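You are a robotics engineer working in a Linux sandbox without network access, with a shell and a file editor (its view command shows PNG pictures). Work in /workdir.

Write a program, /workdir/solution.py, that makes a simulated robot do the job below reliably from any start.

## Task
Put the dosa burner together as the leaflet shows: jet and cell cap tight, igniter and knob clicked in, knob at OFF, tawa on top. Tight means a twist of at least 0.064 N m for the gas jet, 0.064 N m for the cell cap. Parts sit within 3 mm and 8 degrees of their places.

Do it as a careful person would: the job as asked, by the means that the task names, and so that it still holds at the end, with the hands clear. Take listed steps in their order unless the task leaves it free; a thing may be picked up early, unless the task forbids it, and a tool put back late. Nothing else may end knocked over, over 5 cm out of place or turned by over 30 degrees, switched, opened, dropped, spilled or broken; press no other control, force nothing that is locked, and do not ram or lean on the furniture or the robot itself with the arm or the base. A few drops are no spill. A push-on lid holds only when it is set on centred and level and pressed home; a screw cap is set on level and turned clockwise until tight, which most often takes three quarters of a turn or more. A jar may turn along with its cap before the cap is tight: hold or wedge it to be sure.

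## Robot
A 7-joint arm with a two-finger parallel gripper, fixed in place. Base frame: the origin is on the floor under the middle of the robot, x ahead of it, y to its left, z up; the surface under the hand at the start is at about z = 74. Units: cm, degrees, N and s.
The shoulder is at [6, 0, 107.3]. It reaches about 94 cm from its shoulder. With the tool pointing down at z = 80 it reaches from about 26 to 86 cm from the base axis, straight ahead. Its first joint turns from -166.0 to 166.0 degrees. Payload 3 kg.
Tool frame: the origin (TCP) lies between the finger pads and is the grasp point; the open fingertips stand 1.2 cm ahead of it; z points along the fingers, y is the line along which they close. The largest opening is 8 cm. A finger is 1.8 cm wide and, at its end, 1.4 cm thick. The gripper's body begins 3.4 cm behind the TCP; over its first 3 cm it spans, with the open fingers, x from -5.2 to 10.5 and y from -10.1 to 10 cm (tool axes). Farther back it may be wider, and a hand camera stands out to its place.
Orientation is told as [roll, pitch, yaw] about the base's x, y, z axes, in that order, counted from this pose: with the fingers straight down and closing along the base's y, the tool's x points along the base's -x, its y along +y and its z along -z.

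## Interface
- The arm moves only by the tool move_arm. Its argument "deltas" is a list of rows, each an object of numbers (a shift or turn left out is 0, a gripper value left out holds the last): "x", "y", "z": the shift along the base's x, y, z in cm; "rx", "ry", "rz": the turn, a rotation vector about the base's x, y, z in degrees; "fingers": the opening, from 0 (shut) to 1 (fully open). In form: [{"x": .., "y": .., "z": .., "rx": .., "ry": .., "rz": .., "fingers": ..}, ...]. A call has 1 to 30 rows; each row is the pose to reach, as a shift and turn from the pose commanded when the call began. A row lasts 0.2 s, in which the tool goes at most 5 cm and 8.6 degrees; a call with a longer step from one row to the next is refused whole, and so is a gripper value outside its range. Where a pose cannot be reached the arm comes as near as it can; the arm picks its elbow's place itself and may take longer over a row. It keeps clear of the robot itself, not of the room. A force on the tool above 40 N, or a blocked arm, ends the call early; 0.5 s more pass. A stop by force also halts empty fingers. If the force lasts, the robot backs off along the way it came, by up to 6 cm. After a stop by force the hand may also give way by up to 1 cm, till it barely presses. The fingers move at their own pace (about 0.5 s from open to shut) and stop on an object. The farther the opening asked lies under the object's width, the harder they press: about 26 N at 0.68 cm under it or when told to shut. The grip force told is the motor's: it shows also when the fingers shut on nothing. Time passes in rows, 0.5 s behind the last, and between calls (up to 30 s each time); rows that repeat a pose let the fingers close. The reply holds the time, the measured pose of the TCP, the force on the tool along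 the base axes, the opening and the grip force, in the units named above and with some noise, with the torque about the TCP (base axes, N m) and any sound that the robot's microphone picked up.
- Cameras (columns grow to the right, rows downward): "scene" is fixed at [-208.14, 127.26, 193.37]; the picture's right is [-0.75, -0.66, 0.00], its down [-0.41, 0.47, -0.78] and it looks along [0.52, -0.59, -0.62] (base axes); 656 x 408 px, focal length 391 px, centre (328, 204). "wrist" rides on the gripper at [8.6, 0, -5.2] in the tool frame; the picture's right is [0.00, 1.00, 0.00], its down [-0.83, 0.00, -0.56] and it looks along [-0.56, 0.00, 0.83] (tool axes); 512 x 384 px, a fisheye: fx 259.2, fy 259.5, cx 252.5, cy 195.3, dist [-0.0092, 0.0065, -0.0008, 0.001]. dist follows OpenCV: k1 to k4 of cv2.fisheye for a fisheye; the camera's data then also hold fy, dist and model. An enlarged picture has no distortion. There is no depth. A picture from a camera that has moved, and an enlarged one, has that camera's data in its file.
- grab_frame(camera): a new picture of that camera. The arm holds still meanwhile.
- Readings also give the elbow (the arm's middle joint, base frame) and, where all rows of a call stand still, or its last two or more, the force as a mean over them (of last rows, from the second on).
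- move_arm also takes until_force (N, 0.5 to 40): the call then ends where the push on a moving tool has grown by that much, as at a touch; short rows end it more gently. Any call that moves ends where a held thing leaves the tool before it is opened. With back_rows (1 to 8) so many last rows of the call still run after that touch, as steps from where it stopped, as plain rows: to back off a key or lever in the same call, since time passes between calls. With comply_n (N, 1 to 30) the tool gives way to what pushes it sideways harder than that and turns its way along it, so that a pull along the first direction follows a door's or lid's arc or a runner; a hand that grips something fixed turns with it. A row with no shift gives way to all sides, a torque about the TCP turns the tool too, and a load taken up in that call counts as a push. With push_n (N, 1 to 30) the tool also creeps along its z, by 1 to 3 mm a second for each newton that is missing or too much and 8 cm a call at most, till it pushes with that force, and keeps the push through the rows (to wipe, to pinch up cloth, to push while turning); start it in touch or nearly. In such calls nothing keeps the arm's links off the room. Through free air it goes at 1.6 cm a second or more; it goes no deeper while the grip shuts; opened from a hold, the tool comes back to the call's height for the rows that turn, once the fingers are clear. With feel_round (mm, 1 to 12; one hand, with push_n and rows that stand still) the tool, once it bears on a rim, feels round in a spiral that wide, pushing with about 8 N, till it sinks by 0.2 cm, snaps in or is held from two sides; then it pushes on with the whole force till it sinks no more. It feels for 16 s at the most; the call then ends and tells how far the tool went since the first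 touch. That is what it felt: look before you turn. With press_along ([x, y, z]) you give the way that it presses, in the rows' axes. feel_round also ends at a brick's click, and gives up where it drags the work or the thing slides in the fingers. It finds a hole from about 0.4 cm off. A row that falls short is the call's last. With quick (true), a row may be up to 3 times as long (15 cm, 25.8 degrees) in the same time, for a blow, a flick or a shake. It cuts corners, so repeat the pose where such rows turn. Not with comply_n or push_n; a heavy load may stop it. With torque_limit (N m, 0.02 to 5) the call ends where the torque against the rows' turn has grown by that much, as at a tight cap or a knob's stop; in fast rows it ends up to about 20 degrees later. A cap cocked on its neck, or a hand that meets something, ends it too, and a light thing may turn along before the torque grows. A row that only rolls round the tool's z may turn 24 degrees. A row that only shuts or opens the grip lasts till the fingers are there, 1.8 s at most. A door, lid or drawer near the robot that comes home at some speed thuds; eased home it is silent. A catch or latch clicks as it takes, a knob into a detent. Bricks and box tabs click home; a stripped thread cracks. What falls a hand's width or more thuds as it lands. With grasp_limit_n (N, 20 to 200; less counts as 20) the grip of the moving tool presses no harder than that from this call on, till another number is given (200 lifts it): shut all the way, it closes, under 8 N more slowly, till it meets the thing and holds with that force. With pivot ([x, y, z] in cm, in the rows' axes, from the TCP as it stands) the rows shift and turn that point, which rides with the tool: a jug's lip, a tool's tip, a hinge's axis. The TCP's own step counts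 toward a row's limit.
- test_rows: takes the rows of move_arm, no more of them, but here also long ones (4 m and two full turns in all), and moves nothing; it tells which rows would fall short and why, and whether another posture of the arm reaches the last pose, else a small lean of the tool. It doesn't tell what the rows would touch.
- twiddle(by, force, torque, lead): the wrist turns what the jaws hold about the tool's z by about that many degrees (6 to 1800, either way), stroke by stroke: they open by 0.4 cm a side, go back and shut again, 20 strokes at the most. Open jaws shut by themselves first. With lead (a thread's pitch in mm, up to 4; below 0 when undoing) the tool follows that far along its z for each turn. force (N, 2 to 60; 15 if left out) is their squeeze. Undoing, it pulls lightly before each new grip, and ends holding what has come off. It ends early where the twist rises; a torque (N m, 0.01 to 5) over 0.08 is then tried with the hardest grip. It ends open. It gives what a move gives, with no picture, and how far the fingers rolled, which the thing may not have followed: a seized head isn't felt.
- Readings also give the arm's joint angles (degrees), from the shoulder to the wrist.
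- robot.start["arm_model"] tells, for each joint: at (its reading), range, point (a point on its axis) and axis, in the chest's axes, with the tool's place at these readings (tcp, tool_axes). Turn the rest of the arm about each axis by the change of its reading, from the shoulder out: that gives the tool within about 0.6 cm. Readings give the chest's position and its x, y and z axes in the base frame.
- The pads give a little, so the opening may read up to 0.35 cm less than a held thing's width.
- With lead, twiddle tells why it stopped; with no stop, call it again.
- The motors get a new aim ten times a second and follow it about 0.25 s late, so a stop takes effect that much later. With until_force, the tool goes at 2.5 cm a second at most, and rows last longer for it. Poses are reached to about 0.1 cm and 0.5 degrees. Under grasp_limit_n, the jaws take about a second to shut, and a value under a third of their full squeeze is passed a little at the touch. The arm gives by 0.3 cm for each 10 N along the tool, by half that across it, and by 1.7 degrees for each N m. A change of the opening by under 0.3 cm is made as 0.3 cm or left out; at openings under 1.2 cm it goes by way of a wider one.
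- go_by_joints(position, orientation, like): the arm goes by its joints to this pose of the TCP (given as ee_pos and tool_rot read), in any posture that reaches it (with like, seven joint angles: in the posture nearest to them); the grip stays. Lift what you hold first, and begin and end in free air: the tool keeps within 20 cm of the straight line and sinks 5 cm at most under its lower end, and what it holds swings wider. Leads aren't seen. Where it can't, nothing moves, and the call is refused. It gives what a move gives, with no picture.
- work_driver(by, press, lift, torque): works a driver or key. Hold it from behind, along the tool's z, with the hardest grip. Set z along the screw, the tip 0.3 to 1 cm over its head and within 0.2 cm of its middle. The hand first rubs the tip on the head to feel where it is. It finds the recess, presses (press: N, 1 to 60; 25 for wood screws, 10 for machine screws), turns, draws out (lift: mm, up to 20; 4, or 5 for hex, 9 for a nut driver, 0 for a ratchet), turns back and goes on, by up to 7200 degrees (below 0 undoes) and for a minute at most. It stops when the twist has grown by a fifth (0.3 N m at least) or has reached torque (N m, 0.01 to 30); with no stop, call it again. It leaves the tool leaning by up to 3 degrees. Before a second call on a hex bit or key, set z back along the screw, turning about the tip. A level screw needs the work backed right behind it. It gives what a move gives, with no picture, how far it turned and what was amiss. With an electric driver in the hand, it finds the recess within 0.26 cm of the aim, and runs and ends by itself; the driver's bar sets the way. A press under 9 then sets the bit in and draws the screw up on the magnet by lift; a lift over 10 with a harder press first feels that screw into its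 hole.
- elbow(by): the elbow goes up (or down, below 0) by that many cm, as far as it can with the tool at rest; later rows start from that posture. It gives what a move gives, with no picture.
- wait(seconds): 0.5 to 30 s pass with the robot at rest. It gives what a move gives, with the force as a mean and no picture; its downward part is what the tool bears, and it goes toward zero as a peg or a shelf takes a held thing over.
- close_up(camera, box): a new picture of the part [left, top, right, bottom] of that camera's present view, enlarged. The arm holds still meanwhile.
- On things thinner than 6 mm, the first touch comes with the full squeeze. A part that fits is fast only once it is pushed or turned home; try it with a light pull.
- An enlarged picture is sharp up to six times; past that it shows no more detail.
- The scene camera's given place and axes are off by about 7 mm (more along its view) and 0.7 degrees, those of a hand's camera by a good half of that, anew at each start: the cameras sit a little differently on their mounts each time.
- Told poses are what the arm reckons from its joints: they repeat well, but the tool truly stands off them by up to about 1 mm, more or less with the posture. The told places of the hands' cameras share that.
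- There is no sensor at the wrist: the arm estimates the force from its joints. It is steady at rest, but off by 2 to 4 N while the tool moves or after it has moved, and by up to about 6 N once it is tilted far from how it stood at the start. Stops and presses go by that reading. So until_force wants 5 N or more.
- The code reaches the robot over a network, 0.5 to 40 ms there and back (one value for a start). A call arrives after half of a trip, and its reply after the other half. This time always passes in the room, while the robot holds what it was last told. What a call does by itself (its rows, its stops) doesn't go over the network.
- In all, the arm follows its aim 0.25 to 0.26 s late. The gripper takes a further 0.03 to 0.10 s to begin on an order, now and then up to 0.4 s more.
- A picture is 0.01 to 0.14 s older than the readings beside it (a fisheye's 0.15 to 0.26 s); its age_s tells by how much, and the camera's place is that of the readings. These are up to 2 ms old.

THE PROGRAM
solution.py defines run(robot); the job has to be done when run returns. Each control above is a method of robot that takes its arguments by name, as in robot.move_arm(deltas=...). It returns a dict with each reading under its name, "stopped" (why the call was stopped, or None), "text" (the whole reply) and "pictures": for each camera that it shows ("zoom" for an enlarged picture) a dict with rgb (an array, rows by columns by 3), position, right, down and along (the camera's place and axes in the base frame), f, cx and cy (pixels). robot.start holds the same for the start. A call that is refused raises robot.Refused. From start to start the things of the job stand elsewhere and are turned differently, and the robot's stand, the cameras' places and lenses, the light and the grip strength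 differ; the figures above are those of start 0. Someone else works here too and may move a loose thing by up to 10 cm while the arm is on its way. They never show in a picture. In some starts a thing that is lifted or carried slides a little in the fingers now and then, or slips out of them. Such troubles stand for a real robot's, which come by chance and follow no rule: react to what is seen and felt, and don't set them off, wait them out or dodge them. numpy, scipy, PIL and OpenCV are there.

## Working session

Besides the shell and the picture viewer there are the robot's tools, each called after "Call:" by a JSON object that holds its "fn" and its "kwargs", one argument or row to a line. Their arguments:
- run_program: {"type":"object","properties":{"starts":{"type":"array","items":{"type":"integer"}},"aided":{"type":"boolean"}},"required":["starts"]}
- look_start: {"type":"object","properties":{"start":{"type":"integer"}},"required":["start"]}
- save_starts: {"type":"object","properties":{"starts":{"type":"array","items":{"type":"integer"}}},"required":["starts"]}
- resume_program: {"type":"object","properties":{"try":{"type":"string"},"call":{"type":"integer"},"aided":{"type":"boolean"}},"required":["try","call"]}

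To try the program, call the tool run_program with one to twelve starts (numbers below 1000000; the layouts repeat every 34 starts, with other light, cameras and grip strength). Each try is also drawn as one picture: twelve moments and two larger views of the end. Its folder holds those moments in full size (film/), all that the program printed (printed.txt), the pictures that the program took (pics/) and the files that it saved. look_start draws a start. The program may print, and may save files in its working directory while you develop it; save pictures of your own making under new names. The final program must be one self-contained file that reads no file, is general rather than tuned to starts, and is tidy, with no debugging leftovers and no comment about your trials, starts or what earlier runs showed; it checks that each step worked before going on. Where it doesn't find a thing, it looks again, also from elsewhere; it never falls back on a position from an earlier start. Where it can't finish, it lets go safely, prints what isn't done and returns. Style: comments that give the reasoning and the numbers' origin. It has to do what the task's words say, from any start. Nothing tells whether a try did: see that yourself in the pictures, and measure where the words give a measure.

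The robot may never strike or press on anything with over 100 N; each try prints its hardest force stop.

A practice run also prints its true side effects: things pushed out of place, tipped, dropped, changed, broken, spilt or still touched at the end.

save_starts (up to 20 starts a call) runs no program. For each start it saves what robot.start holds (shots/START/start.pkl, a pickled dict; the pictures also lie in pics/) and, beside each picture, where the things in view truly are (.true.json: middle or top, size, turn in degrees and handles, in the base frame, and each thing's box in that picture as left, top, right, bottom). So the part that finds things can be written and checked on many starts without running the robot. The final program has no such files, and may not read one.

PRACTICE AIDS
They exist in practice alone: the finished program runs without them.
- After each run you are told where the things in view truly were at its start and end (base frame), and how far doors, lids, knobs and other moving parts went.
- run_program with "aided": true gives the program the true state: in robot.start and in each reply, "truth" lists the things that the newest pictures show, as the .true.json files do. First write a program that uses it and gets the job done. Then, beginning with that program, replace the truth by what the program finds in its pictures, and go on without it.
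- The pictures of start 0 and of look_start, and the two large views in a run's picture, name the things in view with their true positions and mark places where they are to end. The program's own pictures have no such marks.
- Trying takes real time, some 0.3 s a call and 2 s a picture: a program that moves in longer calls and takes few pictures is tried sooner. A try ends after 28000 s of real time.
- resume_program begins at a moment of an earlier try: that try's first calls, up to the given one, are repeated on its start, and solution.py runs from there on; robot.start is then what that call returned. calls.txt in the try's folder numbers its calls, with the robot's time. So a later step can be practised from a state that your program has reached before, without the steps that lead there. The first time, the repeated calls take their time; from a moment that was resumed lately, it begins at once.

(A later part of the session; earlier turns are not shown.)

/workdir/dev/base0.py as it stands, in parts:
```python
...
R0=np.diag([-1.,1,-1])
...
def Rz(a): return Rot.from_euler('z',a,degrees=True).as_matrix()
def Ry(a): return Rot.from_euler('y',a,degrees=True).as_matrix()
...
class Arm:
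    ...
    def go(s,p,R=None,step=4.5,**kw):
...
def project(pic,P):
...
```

Call:
{"fn": "run_program", "kwargs": {
  "starts": [0],
  "aided": true
}}

```text
start 0: the program ran to its end; ended at 4 s after 9 calls; force stops 0; side effects: none; picture: runs/004_start0/film.png
truly, at the start (base frame, cm): steel burner body middle [49.6, 39.7, 78.7], turned -45.0 degrees; drip pan middle [14.9, 59.9, 75.7], turned -131.0 degrees; burner cup middle [38.5, 57.0, 76.3], turned -46.0 degrees; flame ring middle [32.4, 51.0, 75.8], turned -46.0 degrees; burner top middle [29.7, 43.3, 75.7], turned 43.0 degrees; round pan stand middle [33.2, 73.1, 78.0], turned -46.0 degrees; igniter cell middle [74.2, 8.6, 77.5], turned -40.0 degrees; black iron tawa middle [71.5, 20.2, 77.4], turned -130.0 degrees; gas jet middle [29.1, 55.0, 75.7], turned -41.0 degrees; spark igniter middle [44.4, 67.2, 75.6], turned 65.0 degrees; gas knob middle [68.9, 3.3, 76.2], turned -40.0 degrees; cell cap middle [56.6, 14.9, 75.9], turned -40.0 degrees; parts board middle [71.1, 19.7, 75.1], turned -40.0 degrees
truly, at the end (base frame, cm): steel burner body middle [49.6, 39.7, 78.7], turned -45.0 degrees; drip pan middle [14.9, 59.9, 75.7], turned -131.0 degrees; burner cup middle [38.5, 57.0, 76.3], turned -46.0 degrees; flame ring middle [32.4, 51.0, 75.8], turned -46.0 degrees; round pan stand middle [33.2, 73.1, 78.0], turned -46.0 degrees; igniter cell middle [74.2, 8.6, 77.5], turned -40.0 degrees; black iron tawa middle [71.5, 20.2, 77.4], turned -130.0 degrees; gas jet middle [29.1, 55.0, 75.7], turned -41.0 degrees; spark igniter middle [44.4, 67.2, 75.6], turned 65.0 degrees; dosa burner leaflet middle [90.8, 49.2, 87.3], turned -42.0 degrees
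ts allow a turn about the tool's z of: [120.0, -210.0] | chest position: [0.0, 0.01, 107.31] | chest axes: [[1.0, 0.0001, 0.0], [-0.0001, 1.0, 0.0], [0.0, 0.0, 1.0]] None
taken
dict_keys(['stopped', 'text', 'taken', 'truth', 'pictures'])
{'position': array([ 43.52,  33.7 , 117.24]), 'right': array([-0.708 ,  0.7062,  0.0029]), 'down': array([0.5847, 0.5839, 0.5633]), 'along': array([ 0.3961,  0.4005, -0.8263]), 'f': 259.2, 'cx': 252.5, 'cy': 195.3, 'fy': 259.5, 'dist': array([-0.0092,  0.0065, -0.0008,  0.001 ]), 'model': 'fisheye', 'age_s': 0.242}
time: 3.3 | ee_pos: [58.03, 48.21, 111.96] | tool_rot: [-0.1, -14.9, 45.1] | contact_force: [-1.3, 0.4, -0.2] | moment: [-0.04, -0.51, 0.08] | width: 8.01 | finger_force: 0.0 | joint angles: [29.2, 19.8, 15.9, 89.9, -6.0, 56.2, 1.1] | elbow: [20.69, 10.8, 134.4] | joints allow a turn about the tool's z of: [120.0, -220.0] | chest position: [-0.01, -0.01, 107.31] | chest axes: [[1.0, 0.0, 0.0001], [0.0, 1.0, 0.0001], [-0.0001, -0.0001, 1.0]] None
1.29 times; it has an f, cx and cy of its own
{'position': array([ 51.26,  41.4 , 114.82]), 'right': array([-0.7092,  0.705 , -0.0017]), 'down': array([0.4601, 0.4646, 0.7566]), 'along': array([ 0.5341,  0.5358, -0.6539]), 'f': 333.2, 'cx': 247.8, 'cy': 336.7, 'age_s': 0.225, 'rgb': (512, 512, 3)}
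3.69 times; it has an f, cx and cy of its own
{'position': array([ 51.26,  41.4 , 114.79]), 'right': array([-0.7092,  0.705 , -0.0017]), 'down': array([0.46  , 0.4644, 0.7568]), 'along': array([ 0.5343,  0.536 , -0.6537]), 'f': 955.9, 'cx': 415.5, 'cy': 631.5, 'age_s': 0.231, 'rgb': (512, 512, 3)}
3.65 times; it has an f, cx and cy of its own
{'position': array([ 51.26,  41.41, 114.78]), 'right': array([-0.7092,  0.705 , -0.0018]), 'down': array([0.4597, 0.4643, 0.7571]), 'along': array([ 0.5346,  0.536 , -0.6533]), 'f': 946.2, 'cx': 66.7, 'cy': 630.1, 'age_s': 0.238, 'rgb': (512, 512, 3)}
4.00 times; it has an f, cx and cy of its own
{'position': array([ 51.26,  41.4 , 114.78]), 'right': array([-0.7091,  0.7051, -0.0018]), 'down': array([0.4594, 0.464 , 0.7575]), 'along': array([ 0.5349,  0.5362, -0.6528]), 'f': 1037.4, 'cx': 415.1, 'cy': 344.1, 'age_s': 0.221, 'rgb': (512, 512, 3)}
3.97 times; it has an f, cx and cy of its own
{'position': array([ 51.26,  41.4 , 114.79]), 'right': array([-0.7091,  0.7051, -0.0018]), 'down': array([0.4591, 0.4637, 0.7578]), 'along': array([ 0.5352,  0.5364, -0.6525]), 'f': 1028.0, 'cx': 66.8, 'cy': 343.9, 'age_s': 0.227, 'rgb': (512, 512, 3)}
```

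```bash
cd /workdir; ls -R runs/004_start0 | head -60; cat runs/004_start0/calls.txt; head -c 1500 runs/004_start0/printed.txt
```

```text
runs/004_start0:
calls.txt
film
film.png
pics
printed.txt
solution.py

runs/004_start0/film:
00_0s.png
01_0s.png
02_0s.png
03_0s.png
04_0s.png
05_0s.png
06_4s.png
07_4s.png
08_4s.png
09_4s.png
10_4s.png
11_4s.png

runs/004_start0/pics:
000_scene.json
000_scene.png
000_wrist.json
000_wrist.png
002_wrist.json
002_wrist.png
004_wrist.json
004_wrist.png
005_zoom.json
005_zoom.png
006_zoom.json
006_zoom.png
007_zoom.json
007_zoom.png
008_zoom.json
008_zoom.png
009_zoom.json
009_zoom.png
1 2.1 s move_arm
2 2.1 s grab_frame
3 3.3 s move_arm
4 3.3 s grab_frame
5 3.3 s close_up
6 3.4 s close_up
7 3.4 s close_up
8 3.5 s close_up
9 3.5 s close_up
time: 2.1 | ee_pos: [49.57, 39.79, 111.99] | tool_rot: [0.1, -0.1, 45.0] | contact_force: [-1.0, 0.0, 0.7] | moment: [-0.11, -0.19, 0.07] | width: 8.01 | finger_force: 0.1 | joint angles: [27.1, 5.7, 15.9, 104.3, -1.5, 70.1, -1.6] | elbow: [14.8, 7.1, 137.91] | joints allow a turn about the tool's z of: [120.0, -210.0] | chest position: [0.0, 0.01, 107.31] | chest axes: [[1.0, 0.0001, 0.0], [-0.0001, 1.0, 0.0], [0.0, 0.0, 1.0]] None
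taken
dict_keys(['stopped', 'text', 'taken', 'truth', 'pictures'])
{'position': array([ 43.52,  33.7 , 117.24]), 'right': array([-0.708 ,  0.7062,  0.0029]), 'down': array([0.5847, 0.5839, 0.5633]), 'along': array([ 0.3961,  0.4005, -0.8263]), 'f': 259.2, 'cx': 252.5, 'cy': 195.3, 'fy': 259.5, 'dist': array([-0.0092,  0.0065, -0.0008,  0.001 ]), 'model': 'fisheye', 'age_s': 0.242}
time: 3.3 | ee_pos: [58.03, 48.21, 111.96] | tool_rot: [-0.1, -14.9, 45.1] | contact_force: [-1.3, 0.4, -0.2] | moment: [-0.04, -0.51, 0.08] | width: 8.01 | finger_force: 0.0 | joint angles: [29.2, 19.8, 15.9, 89.9, -6.0, 56.2, 1.1] | elbow: [20.69, 10.8, 134.4] | joints allow a turn about the tool's z of: [120.0, -220.0] | chest position: [-0.01, -0.01, 107.31] | chest axes: [[1.0, 0.0, 0.0001], [0.0, 1.0, 0.0001], [-0.0001, -0.0001, 1.0]] None
1.29 times; it has an f, cx and cy of its own
{'position': array([ 51.26,  41.4 , 114.82]), 'right': array([-0.7092,  0.705 , -0.0017]), 'down': array([0.4601, 0.4646, 0.7566]), 'along': array([ 0.5341,  0.5358, -0.6539]), 'f': 3
```

View /workdir/runs/004_start0/film.png

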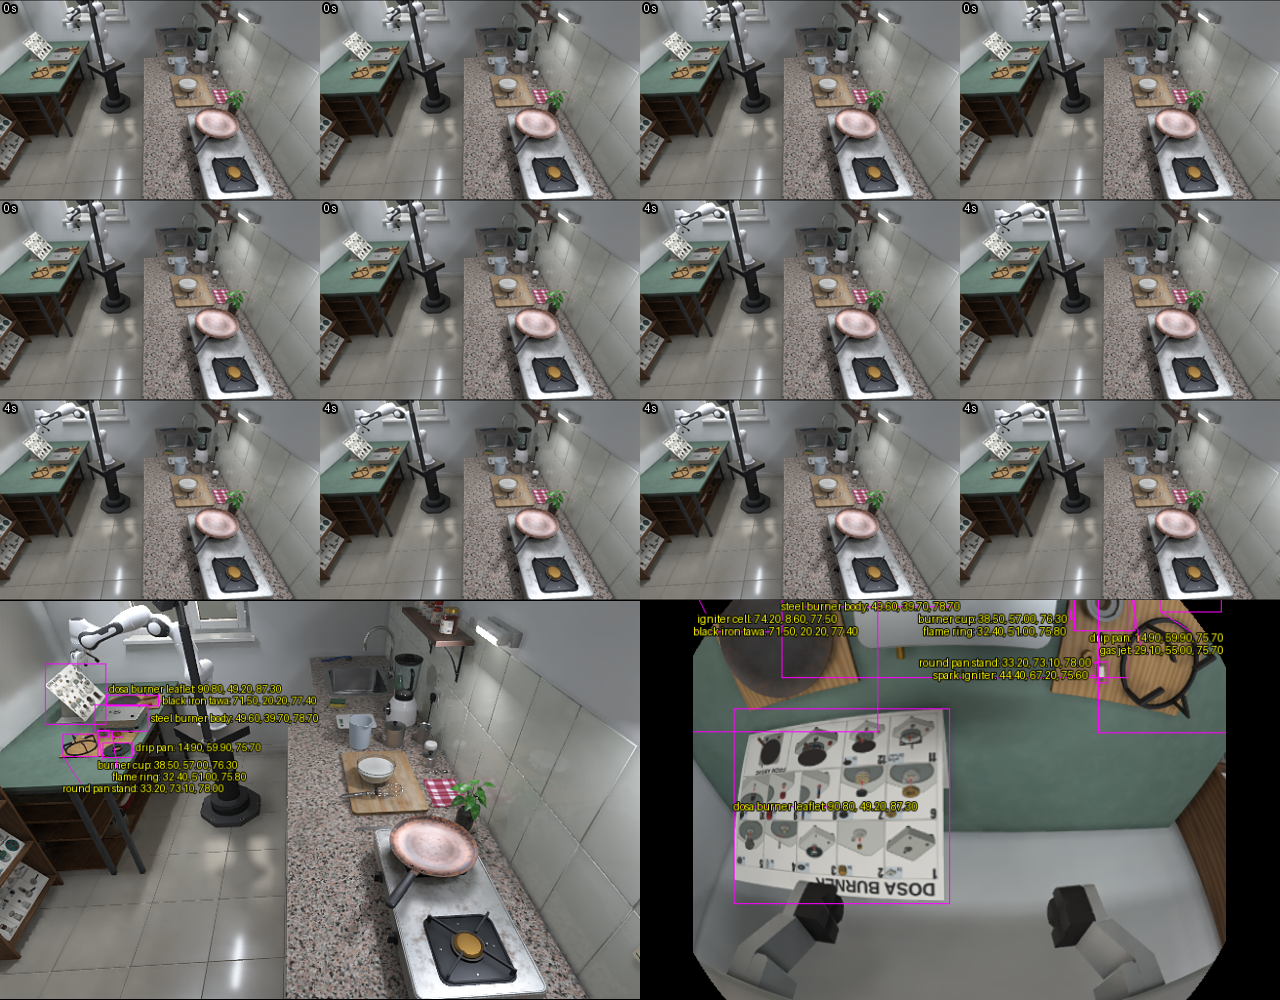

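```bash
cd /workdir; cat >> dev/base0.py <<'E'
CAM=np.array([8.6,0,-5.2]); 
def campic(p,R):
    return dict(position=p+R@CAM,right=R@[0,1,0],down=R@[-.827,0,-.5626],along=R@[-.5626,0,.827],f=259.2,fy=259.5,cx=252.5,cy=195.3,dist=[-0.0092,0.0065,-0.0008,0.001],model='fisheye')
def zoom(a,P,half,name=None):
    u,v=project(campic(a.p,a.R),np.array(P,float))[0]
    box=[max(0,u-half),max(0,v-half),min(512,u+half),min(384,v+half)]
    r=a.r.close_up(camera='wrist',box=[int(round(x)) for x in box]); pic=r['pictures']['zoom']
    if name: pickle.dump(pic,open(name+'.pkl','wb')); cv2.imwrite(name+'.png',pic['rgb'][...,::-1])
    return pic
def aim(a,P,yaw,dist,off=0):
    "camera looks at P from dist; off = angle of the view from the vertical"
    R=Rz(yaw)@Ry(34.2-off)@R0
    al=R@[-.5626,0,.827]
    a.go(np.array(P)-al*dist-R@CAM,R)
E
cat dev/base0.py > solution.py; cat >> solution.py <<'E'
def run(robot):
    a=Arm(robot)
    T={t['name']:t for t in robot.start['truth']}
    b=T['steel burner body']; c=np.array(b['centre']); B=Rz(b['yaw'])
    W=lambda x,y,z: np.r_[(c+B@[x,y,0])[:2],z]
    yaw=b['yaw']+90
    L=np.array([90.8,49.2,87.3]); 
    aim(a,L,48,42,45)
    r=robot.grab_frame(camera='wrist'); print([t for t in r['truth'] if 'leaf' in t['name']])
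    zoom(a,L,120,'leaf')
    ex=Rz(-42)@[1,0,0]; ey=Rz(-42)@[0,.64,.77]
    for j,y in enumerate((8,-1,-10)):
        for i,x in enumerate((-12,-4,4,12)):
            zoom(a,L+ex*x+ey*y,36,f'leaf{j}{i}')
    a.go(W(0,-5,110),Rz(yaw)@R0)
    aim(a,W(0,0,82),yaw,28,20); zoom(a,W(0,0,82),150,'body')
    zoom(a,W(0,5,82),40,'body_c');zoom(a,W(-7,-10,82),35,'body_cell');zoom(a,W(7,-10,82),50,'body_knob')
    for n,t in T.items():
        if n in('steel burner body','parts board'): continue
        d=30 if t['size'][0]>10 else 22
        aim(a,t['centre'],yaw,d,34.2)
        zoom(a,t['centre'],max(25,t['size'][0]*.65/d*259),n.replace(' ','_'))
        a.go(a.p+[0,0,12])
E
```

```text
(no output)
```

Call:
{"fn": "run_program", "kwargs": {
  "starts": [0],
  "aided": true
}}

```text
start 0: the program ran to its end; ended at 52 s after 54 calls; force stops 0; side effects: none; picture: runs/005_start0/film.png
truly, at the start (base frame, cm): steel burner body middle [49.6, 39.7, 78.7], turned -45.0 degrees; drip pan middle [14.9, 59.9, 75.7], turned -131.0 degrees; burner cup middle [38.5, 57.0, 76.3], turned -46.0 degrees; flame ring middle [32.4, 51.0, 75.8], turned -46.0 degrees; burner top middle [29.7, 43.3, 75.7], turned 43.0 degrees; round pan stand middle [33.2, 73.1, 78.0], turned -46.0 degrees; igniter cell middle [74.2, 8.6, 77.5], turned -40.0 degrees; black iron tawa middle [71.5, 20.2, 77.4], turned -130.0 degrees; gas jet middle [29.1, 55.0, 75.7], turned -41.0 degrees; spark igniter middle [44.4, 67.2, 75.6], turned 65.0 degrees; gas knob middle [68.9, 3.3, 76.2], turned -40.0 degrees; cell cap middle [56.6, 14.9, 75.9], turned -40.0 degrees; parts board middle [71.1, 19.7, 75.1], turned -40.0 degrees
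truly, at the end (base frame, cm): steel burner body middle [49.6, 39.7, 78.7], turned -45.0 degrees; drip pan middle [14.9, 59.9, 75.7], turned -131.0 degrees; burner cup middle [38.5, 57.0, 76.3], turned -46.0 degrees; flame ring middle [32.4, 51.0, 75.8], turned -46.0 degrees; burner top middle [29.7, 43.3, 75.7], turned 43.0 degrees; round pan stand middle [33.2, 73.1, 78.0], turned -46.0 degrees; igniter cell middle [74.2, 8.6, 77.5], turned -40.0 degrees; black iron tawa middle [71.5, 20.2, 77.4], turned -130.0 degrees; gas jet middle [29.1, 55.0, 75.7], turned -41.0 degrees; spark igniter middle [44.4, 67.2, 75.6], turned 65.0 degrees; gas knob middle [68.9, 3.3, 76.2], turned -40.0 degrees; cell cap middle [56.6, 14.9, 75.9], turned -40.0 degrees; parts board middle [71.1, 19.7, 75.1], turned -40.0 degrees
] | width: 8.01 | finger_force: 0.0 | joint angles: [44.5, 48.3, 22.9, 77.1, -19.7, 58.5, 25.9] | elbow: [24.2, 22.4, 122.61] | joints allow a turn about the tool's z of: [110.0, -250.0] | chest position: [0.0, -0.0, 107.31] | chest axes: [[1.0, 0.0, 0.0], [0.0, 1.0, 0.0], [0.0, 0.0, 1.0]] None
time: 44.4 | ee_pos: [41.79, 64.49, 100.61] | tool_rot: [0.2, -0.1, 44.9] | contact_force: [0.3, 1.2, -0.9] | moment: [-0.17, -0.08, 0.25] | width: 8.01 | finger_force: 0.0 | joint angles: [44.1, 40.7, 24.7, 71.9, -16.6, 70.8, 24.0] | elbow: [22.5, 20.79, 126.39] | joints allow a turn about the tool's z of: [100.0, -250.0] | chest position: [0.0, 0.01, 107.31] | chest axes: [[1.0, 0.0, 0.0], [0.0, 1.0, -0.0001], [0.0, 0.0001, 1.0]] None
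time: 48.2 | ee_pos: [66.29, 0.64, 89.06] | tool_rot: [0.3, -0.2, 44.9] | contact_force: [-0.4, 0.5, -0.5] | moment: [-0.07, 0.02, 0.14] | width: 8.01 | finger_force: 0.1 | joint angles: [-8.1, 23.3, 8.9, 115.5, -4.8, 41.6, -41.2] | elbow: [25.99, -1.48, 133.1] | joints allow a turn about the tool's z of: [200.0, -200.0] | chest position: [0.0, -0.0, 107.31] | chest axes: [[1.0, -0.0001, 0.0], [0.0001, 1.0, -0.0001], [0.0, 0.0001, 1.0]] None
time: 49.5 | ee_pos: [66.21, 0.66, 101.11] | tool_rot: [0.1, -0.1, 44.9] | contact_force: [-0.4, 0.9, 1.7] | moment: [-0.25, -0.12, 0.09] | width: 8.01 | finger_force: 0.2 | joint angles: [-8.7, 12.7, 9.8, 111.3, -2.4, 56.1, -42.7] | elbow: [20.89, -0.91, 136.32] | joints allow a turn about the tool's z of: [160.0, -170.0] | chest position: [0.0, -0.0, 107.31] | chest axes: [[1.0, 0.0, 0.0], [0.0, 1.0, 0.0], [0.0, 0.0, 1.0]] None
time: 51.0 | ee_pos: [53.94, 12.25, 88.87] | tool_rot: [-0.1, -0.1, 44.8] | contact_force: [0.0, -0.2, 0.6] | moment: [0.08, -0.06, 0.24] | width: 8.01 | finger_force: 0.1 | joint angles: [-0.7, 8.9, 14.6, 138.5, -4.1, 32.8, -27.6] | elbow: [18.79, 1.91, 137.3] | joints allow a turn about the tool's z of: [150.0, -220.0] | chest position: [-0.01, -0.0, 107.31] | chest axes: [[1.0, 0.0, 0.0001], [0.0, 1.0, 0.0], [-0.0001, 0.0, 1.0]] None
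time: 52.2 | ee_pos: [53.95, 12.23, 100.84] | tool_rot: [0.1, -0.2, 44.9] | contact_force: [-0.6, 0.1, -1.7] | moment: [-0.11, -0.14, 0.27] | width: 8.01 | finger_force: 0.0 | joint angles: [-1.0, -4.7, 15.1, 133.9, 1.8, 50.6, -32.0] | elbow: [11.39, 2.1, 139.48] | joints allow a turn about the tool's z of: [150.0, -170.0] | chest position: [0.01, -0.0, 107.31] | chest axes: [[1.0, 0.0, -0.0002], [0.0, 1.0, 0.0], [0.0002, 0.0, 1.0]] None
```

```bash
cd /workdir; ls runs/005_start0 runs/005_start0/*/ | head -120 | tr '\n' ' '; grep leaf runs/005_start0/printed.txt; cat > dev/mont.py <<'E'
import sys,cv2,numpy as np
# mont.py out cols size rot files...
out,cols,size,rot=sys.argv[1],int(sys.argv[2]),int(sys.argv[3]),int(sys.argv[4])
L=[]
for f in sys.argv[5:]:
    im=cv2.imread(f)
    if im is None: print('missing',f); continue
    if rot: im=im[::-1,::-1]
    im=cv2.resize(im,(size,int(size*im.shape[0]/im.shape[1])),interpolation=cv2.INTER_AREA if size<im.shape[1] else cv2.INTER_CUBIC)
    cv2.putText(im,f.split('/')[-1][:-4][:28],(3,12),0,0.42,(0,255,255),1)
    L.append(im)
h=max(i.shape[0] for i in L); L=[np.pad(i,((0,h-i.shape[0]),(0,0),(0,0))) for i in L]
while len(L)%cols: L.append(np.zeros_like(L[0]))
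cv2.imwrite(out,np.vstack([np.hstack(L[i:i+cols]) for i in range(0,len(L),cols)]))
E
D=runs/005_start0; [ -d $D/files ] && D=$D/files; python3 dev/mont.py dev/m.png 4 500 1 $D/leaf[0-2][0-3].png;  python3 dev/mont.py dev/m2.png 1 1000 1 $D/leaf.png
```

```text
runs/005_start0: black_iron_tawa.pkl black_iron_tawa.png body.pkl body.png body_c.pkl body_c.png body_cell.pkl body_cell.png body_knob.pkl body_knob.png burner_cup.pkl burner_cup.png burner_top.pkl burner_top.png calls.txt cell_cap.pkl cell_cap.png drip_pan.pkl drip_pan.png film film.png flame_ring.pkl flame_ring.png gas_jet.pkl gas_jet.png gas_knob.pkl gas_knob.png igniter_cell.pkl igniter_cell.png leaf.pkl leaf.png leaf00.pkl leaf00.png leaf01.pkl leaf01.png leaf02.pkl leaf02.png leaf03.pkl leaf03.png leaf10.pkl leaf10.png leaf11.pkl leaf11.png leaf12.pkl leaf12.png leaf13.pkl leaf13.png leaf20.pkl leaf20.png leaf21.pkl leaf21.png leaf22.pkl leaf22.png leaf23.pkl leaf23.png pics printed.txt round_pan_stand.pkl round_pan_stand.png solution.py spark_igniter.pkl spark_igniter.png  runs/005_start0/film/: 00_0s.png 01_6s.png 02_6s.png 03_11s.png 04_18s.png 05_23s.png 06_23s.png 07_33s.png 08_40s.png 09_48s.png 10_48s.png 11_52s.png  runs/005_start0/pics/: 000_scene.json 000_scene.png 000_wrist.json 000_wrist.png 002_wrist.json 002_wrist.png 003_zoom.json 003_zoom.png 004_zoom.json 004_zoom.png 005_zoom.json 005_zoom.png 006_zoom.json 006_zoom.png 007_zoom.json 007_zoom.png 008_zoom.json 008_zoom.png 009_zoom.json 009_zoom.png 010_zoom.json 010_zoom.png 011_zoom.json 011_zoom.png 012_zoom.json 012_zoom.png 013_zoom.json 013_zoom.png 014_zoom.json 014_zoom.png 015_zoom.json 015_zoom.png 019_zoom.json 019_zoom.png 020_zoom.json 020_zoom.png 021_zoom.json 021_zoom.png 022_zoom.json 022_zoom.png 025_zoom.json [{'name': 'dosa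 burner leaflet', 'centre': [90.8, 49.2, 87.3], 'size': [42.0, 19.3, 26.5], 'yaw': -42.0, 'tilt': 0, 'foot_top_z': [74.0, 100.5]}]
```

View /workdir/dev/m.png

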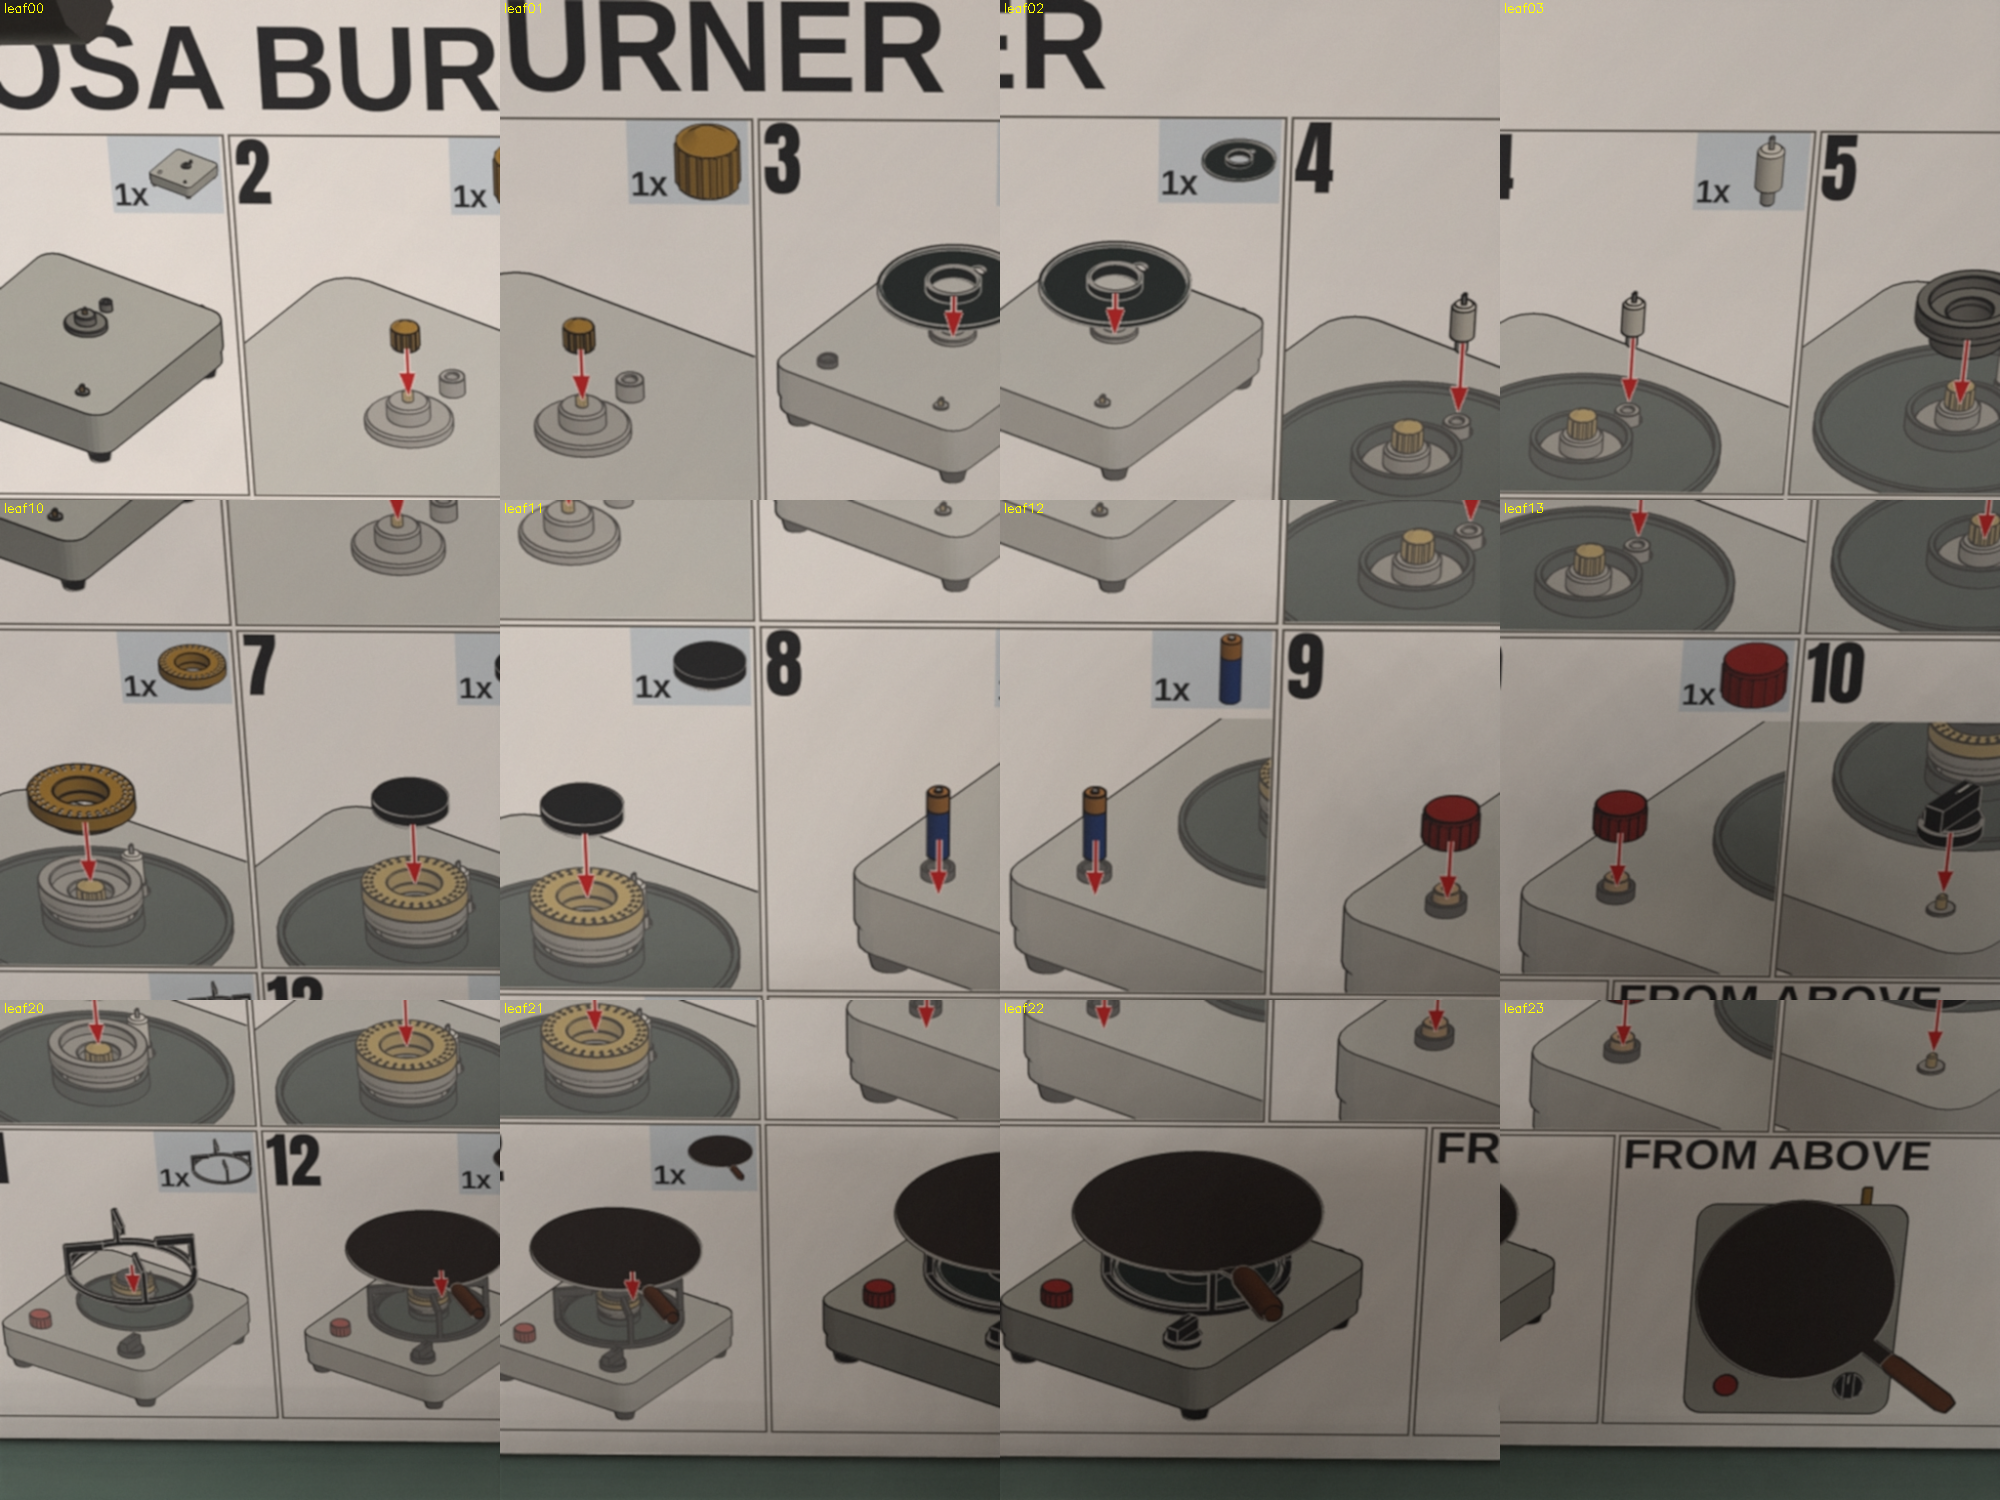

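```bash
cd /workdir; D=runs/005_start0; python3 dev/mont.py dev/m.png 4 500 1 $D/body*.png $D/gas_jet.png $D/drip_pan.png $D/spark*.png $D/burner*.png $D/flame*.png $D/ign*.png $D/cell*.png $D/gas_knob.png $D/round*.png $D/black*.png $D/leaf.png
```

```text
(no output)
```

View /workdir/dev/m.png

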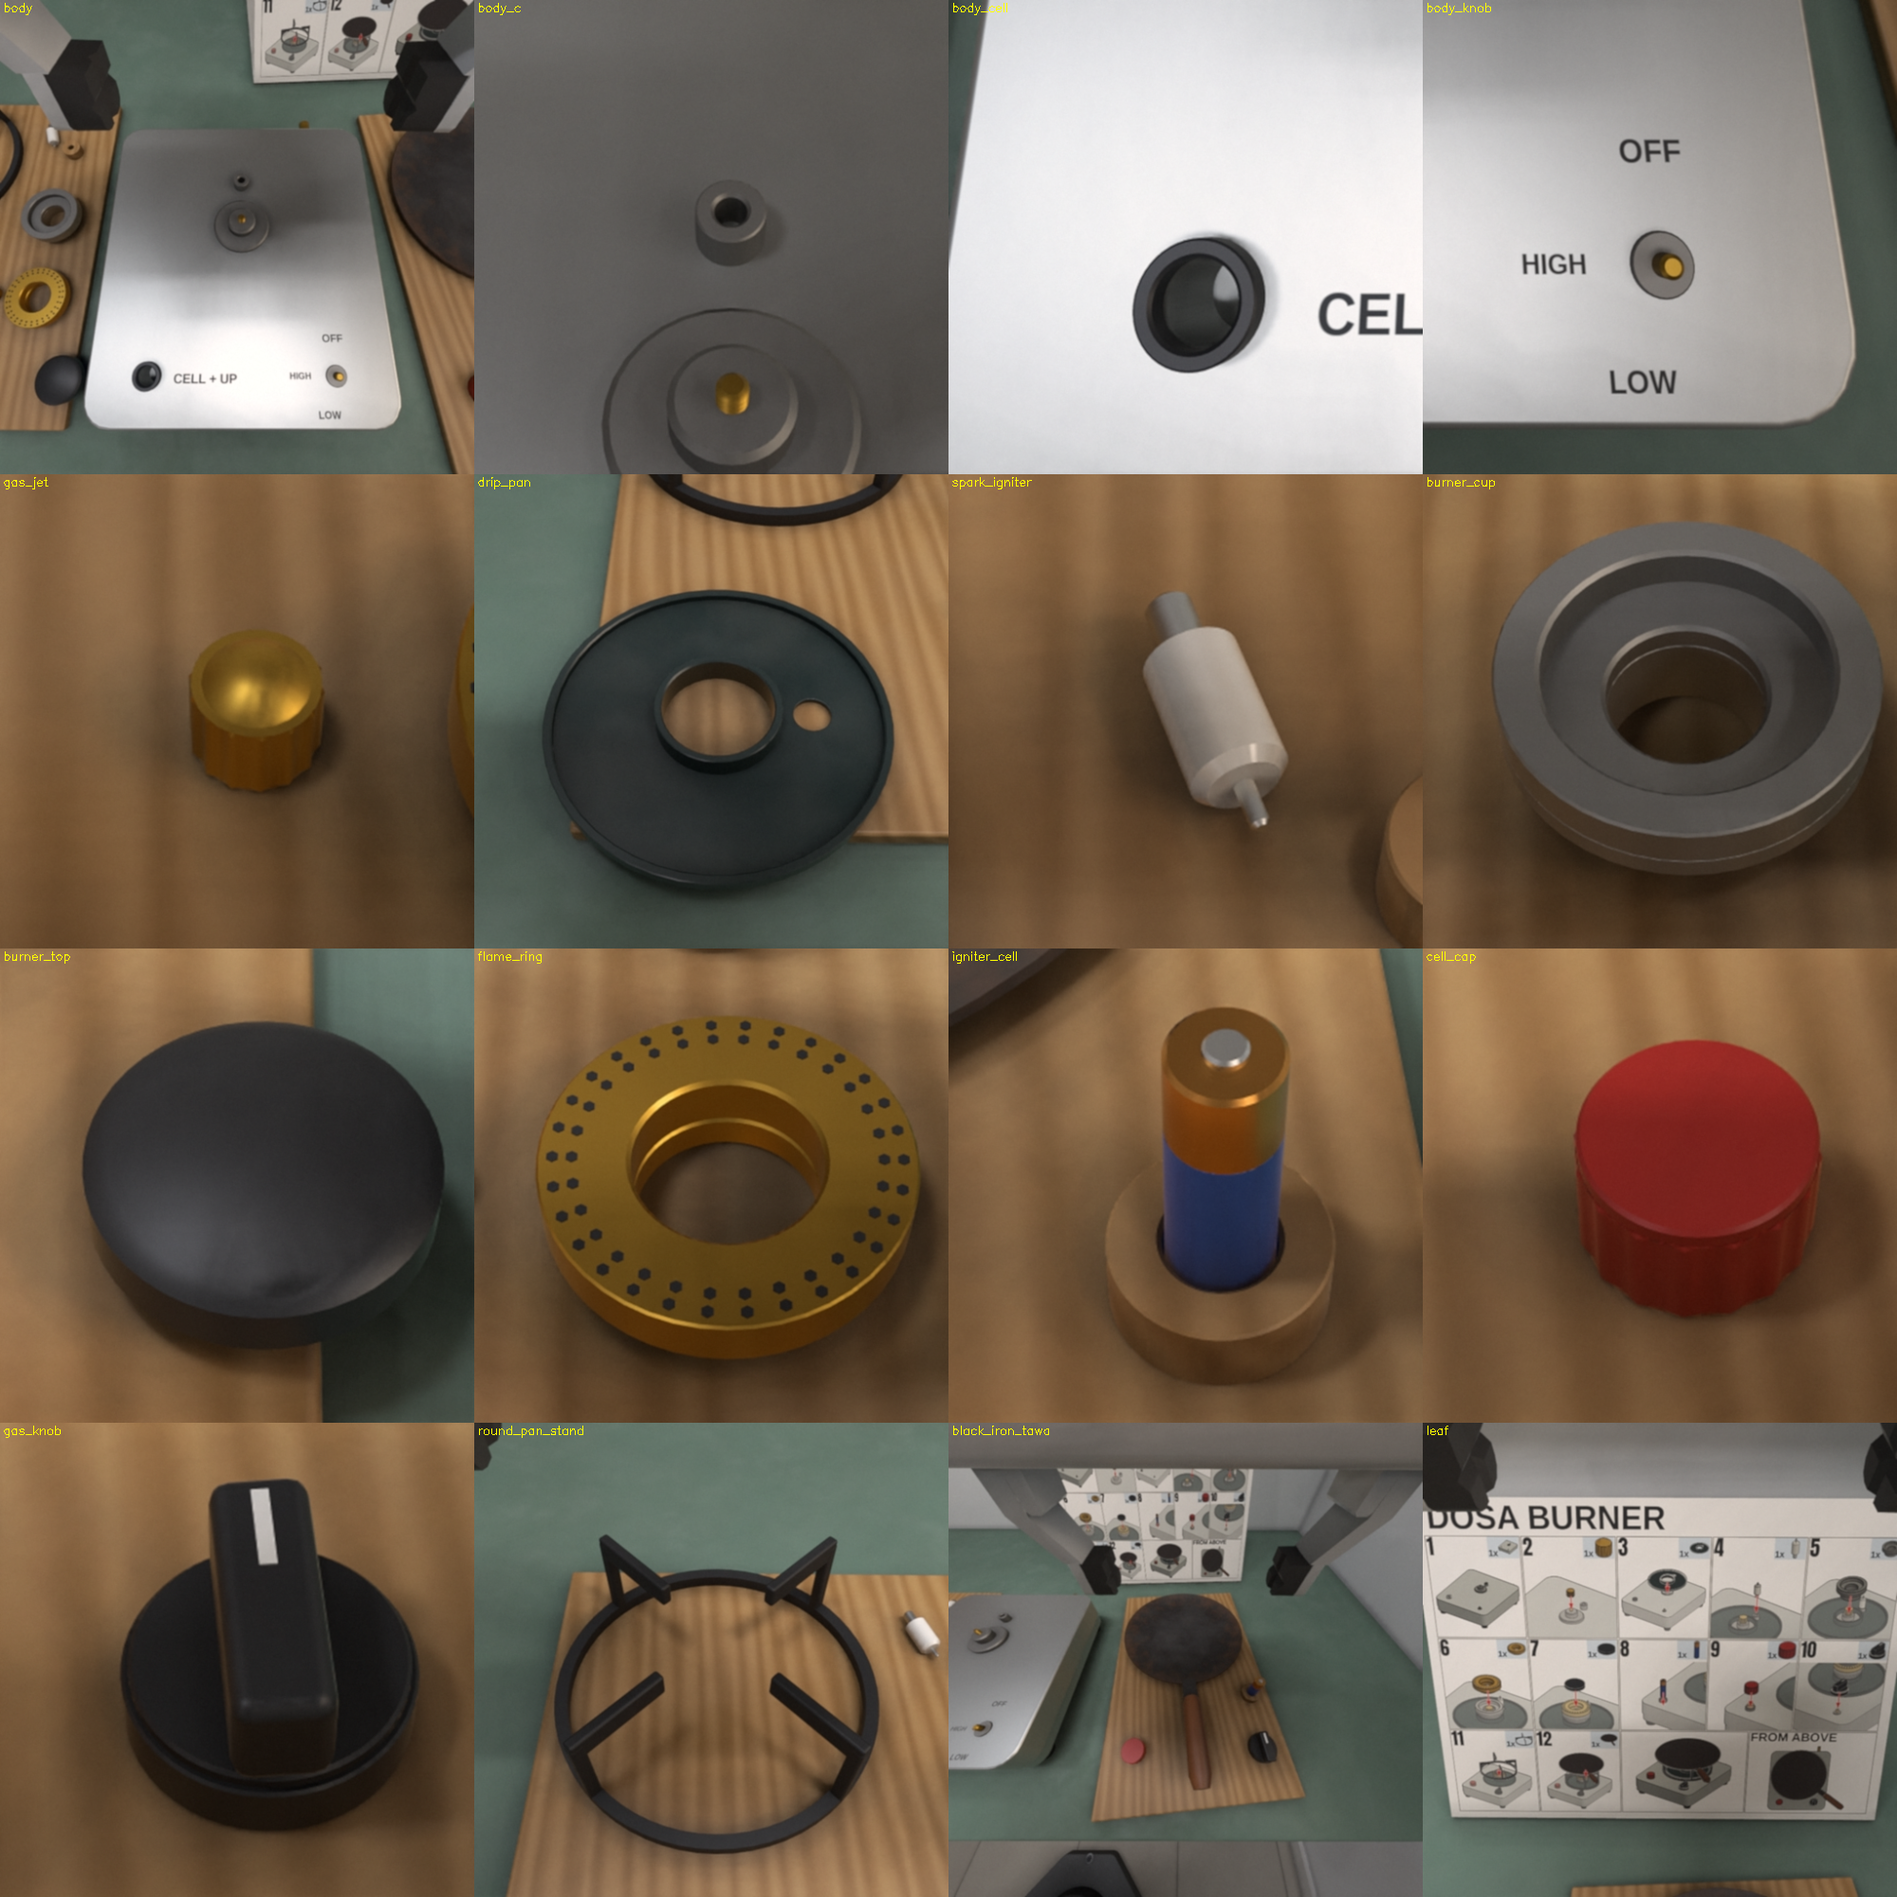

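```bash
cd /workdir; cat dev/base0.py > solution.py; cat >> solution.py <<'E'
def szoom(a,P,half,name):
    sc=a.r.start['pictures']['scene']; u,v=project(sc,np.array(P))[0]
    pic=a.r.close_up(camera='scene',box=[int(u-half),int(v-half),int(u+half),int(v+half)])['pictures']['zoom']
    pic['tool']=(a.p,a.R)
    pickle.dump(pic,open(name+'.pkl','wb')); cv2.imwrite(name+'.png',pic['rgb'][...,::-1])
def run(robot):
    a=Arm(robot)
    sc=robot.start['pictures']['scene']
    P=np.array([25,50,105.]); d=P-sc['position']; d/=np.linalg.norm(d)
    az=np.degrees(np.arctan2(d[1],d[0])); el=np.degrees(np.arcsin(-d[2]))
    a.go([45,30,108]); 
    a.go(P,Rz(az)@Ry(el)@Rz(90)@R0); szoom(a,P+[0,0,6],30,'g_side')
    a.go(P,Rz(az)@Ry(el)@R0); szoom(a,P+[0,0,6],30,'g_front')
    zoom(a,P,140,'f_open')
    a.go(P,fingers=0.15);a.r.wait(seconds=1); szoom(a,P+[0,0,6],30,'g_front2')
    zoom(a,P,70,'f_15')
    a.go(P,Rz(az)@Ry(el)@Rz(90)@R0); szoom(a,P+[0,0,2],14,'g_side2')
E
```

```text
(no output)
```

Call:
{"fn": "run_program", "kwargs": {
  "starts": [8],
  "aided": true
}}

```text
start 8: the program ran to its end; ended at 15 s after 12 calls; force stops 0; side effects: none; picture: runs/006_start8/film.png
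truly, at the start (base frame, cm): steel burner body middle [46.5, 36.7, 78.7], turned -46.0 degrees; drip pan middle [11.6, 54.9, 75.7], turned -113.0 degrees; burner cup middle [35.2, 52.0, 76.3], turned -44.0 degrees; flame ring middle [25.5, 44.9, 75.8], turned 66.0 degrees; burner top middle [20.2, 39.0, 75.7], turned -178.0 degrees; round pan stand middle [29.3, 67.9, 78.0], turned -44.0 degrees; igniter cell middle [69.2, 4.6, 77.5], turned -45.0 degrees; black iron tawa middle [67.4, 16.3, 77.4], turned -135.0 degrees; gas knob middle [63.5, -0.3, 76.2], turned -45.0 degrees; cell cap middle [52.2, 12.2, 75.9], turned -45.0 degrees; parts board middle [67.0, 15.9, 75.1], turned -45.0 degrees
truly, at the end (base frame, cm): steel burner body middle [46.5, 36.7, 78.7], turned -46.0 degrees; drip pan middle [11.6, 54.9, 75.7], turned -113.0 degrees; burner cup middle [35.2, 52.0, 76.3], turned -44.0 degrees; flame ring middle [25.5, 44.9, 75.8], turned 66.0 degrees; burner top middle [20.2, 39.0, 75.7], turned -178.0 degrees; round pan stand middle [29.3, 67.9, 78.0], turned -44.0 degrees; black iron tawa middle [67.4, 16.3, 77.4], turned -135.0 degrees; gas jet middle [30.0, 53.8, 75.7], turned -44.0 degrees; spark igniter middle [44.9, 56.9, 75.6], turned -110.0 degrees; parts board middle [26.6, 57.8, 75.1], turned -44.0 degrees
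time: 2.9 | ee_pos: [44.98, 30.0, 108.0] | tool_rot: [0.0, 0.3, 0.1] | contact_force: [0.2, -2.6, 0.6] | moment: [0.37, -0.01, 0.1] | width: 8.01 | finger_force: 0.1 | joint angles: [14.0, -10.5, 22.5, 128.2, 4.7, 61.8, 33.8] | elbow: [6.88, 3.5, 139.82] | joints allow a turn about the tool's z of: [90.0, -240.0] | chest position: [0.01, -0.0, 107.31] | chest axes: [[1.0, 0.0, 0.0], [0.0, 1.0, 0.0], [0.0, 0.0, 1.0]] None
time: 5.6 | ee_pos: [24.99, 49.93, 104.94] | tool_rot: [6.8, 0.0, 82.7] | contact_force: [-0.2, -1.0, 0.0] | moment: [0.2, -0.03, 0.0] | width: 8.01 | finger_force: 0.1 | joint angles: [33.2, -0.1, 34.0, 121.6, 7.6, 60.5, -19.3] | elbow: [9.19, 7.59, 138.89] | joints allow a turn about the tool's z of: [130.0, -180.0] | chest position: [0.01, -0.0, 107.31] | chest axes: [[1.0, 0.0, 0.0], [0.0, 1.0, 0.0], [0.0, 0.0, 1.0]] None
time: 9.3 | ee_pos: [24.99, 50.03, 105.02] | tool_rot: [0.1, 7.1, -7.6] | contact_force: [0.2, -0.3, -0.2] | moment: [0.1, 0.01, 0.15] | width: 8.01 | finger_force: 0.0 | joint angles: [33.1, 0.0, 34.0, 121.4, 7.9, 60.6, 70.8] | elbow: [9.19, 7.59, 138.89] | joints allow a turn about the tool's z of: [40.0, -270.0] | chest position: [0.01, -0.0, 107.31] | chest axes: [[1.0, 0.0, 0.0], [0.0, 1.0, 0.0], [0.0, 0.0, 1.0]] None
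time: 10.4 | ee_pos: [24.99, 50.02, 105.02] | tool_rot: [0.1, 7.1, -7.6] | contact_force: [0.2, -0.3, -0.3] | mean force: [0.18, -0.4, -0.23] | moment: [0.09, 0.01, 0.15] | width: 1.19 | finger_force: 0.0 | joint angles: [33.1, 0.0, 34.0, 121.4, 7.9, 60.6, 70.7] | elbow: [9.19, 7.59, 138.89] | joints allow a turn about the tool's z of: [40.0, -270.0] | chest position: [0.01, -0.0, 107.31] | chest axes: [[1.0, 0.0, 0.0], [0.0, 1.0, 0.0], [0.0, 0.0, 1.0]] None
time: 14.9 | ee_pos: [25.04, 50.0, 105.02] | tool_rot: [7.3, 0.1, 82.6] | contact_force: [-0.1, -0.4, -1.2] | moment: [0.1, -0.1, 0.04] | width: 1.19 | finger_force: 0.0 | joint angles: [33.2, 0.2, 34.0, 121.2, 7.9, 60.9, -19.4] | elbow: [9.3, 7.71, 138.9] | joints allow a turn about the tool's z of: [130.0, -180.0] | chest position: [-0.0, -0.0, 107.31] | chest axes: [[1.0, 0.0, 0.0001], [0.0, 1.0, 0.0], [-0.0001, 0.0, 1.0]] None
```

```bash
cd /workdir; cat > dev/t1.py <<'E'
import sys; sys.path.insert(0,'dev')
from base0 import *
D='runs/006_start8/'
for n in ('g_side','g_front','g_front2','g_side2'):
    pic=pickle.load(open(D+n+'.pkl','rb')); p,R=pic['tool']
    im=cv2.resize(pic['rgb'][...,::-1],None,fx=2,fy=2,interpolation=cv2.INTER_CUBIC)
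    ax=0 if 'side' in n else 1
    for i in range(-14,15,2):
        for k in range(-20,5,2):
            q=np.zeros(3);q[ax]=i;q[2]=k
            u,v=project(pic,p+R@q)[0]*2
            cv2.circle(im,(int(u),int(v)),3 if i==0 and k==0 else 1,(0,0,255),-1)
    cv2.imwrite('dev/'+n+'.png',im)
E
python3 dev/t1.py; python3 dev/mont.py dev/m.png 3 660 0 dev/g_side.png dev/g_front.png dev/g_front2.png dev/g_side2.png runs/006_start8/f_*.png
```

```text
(no output)
```

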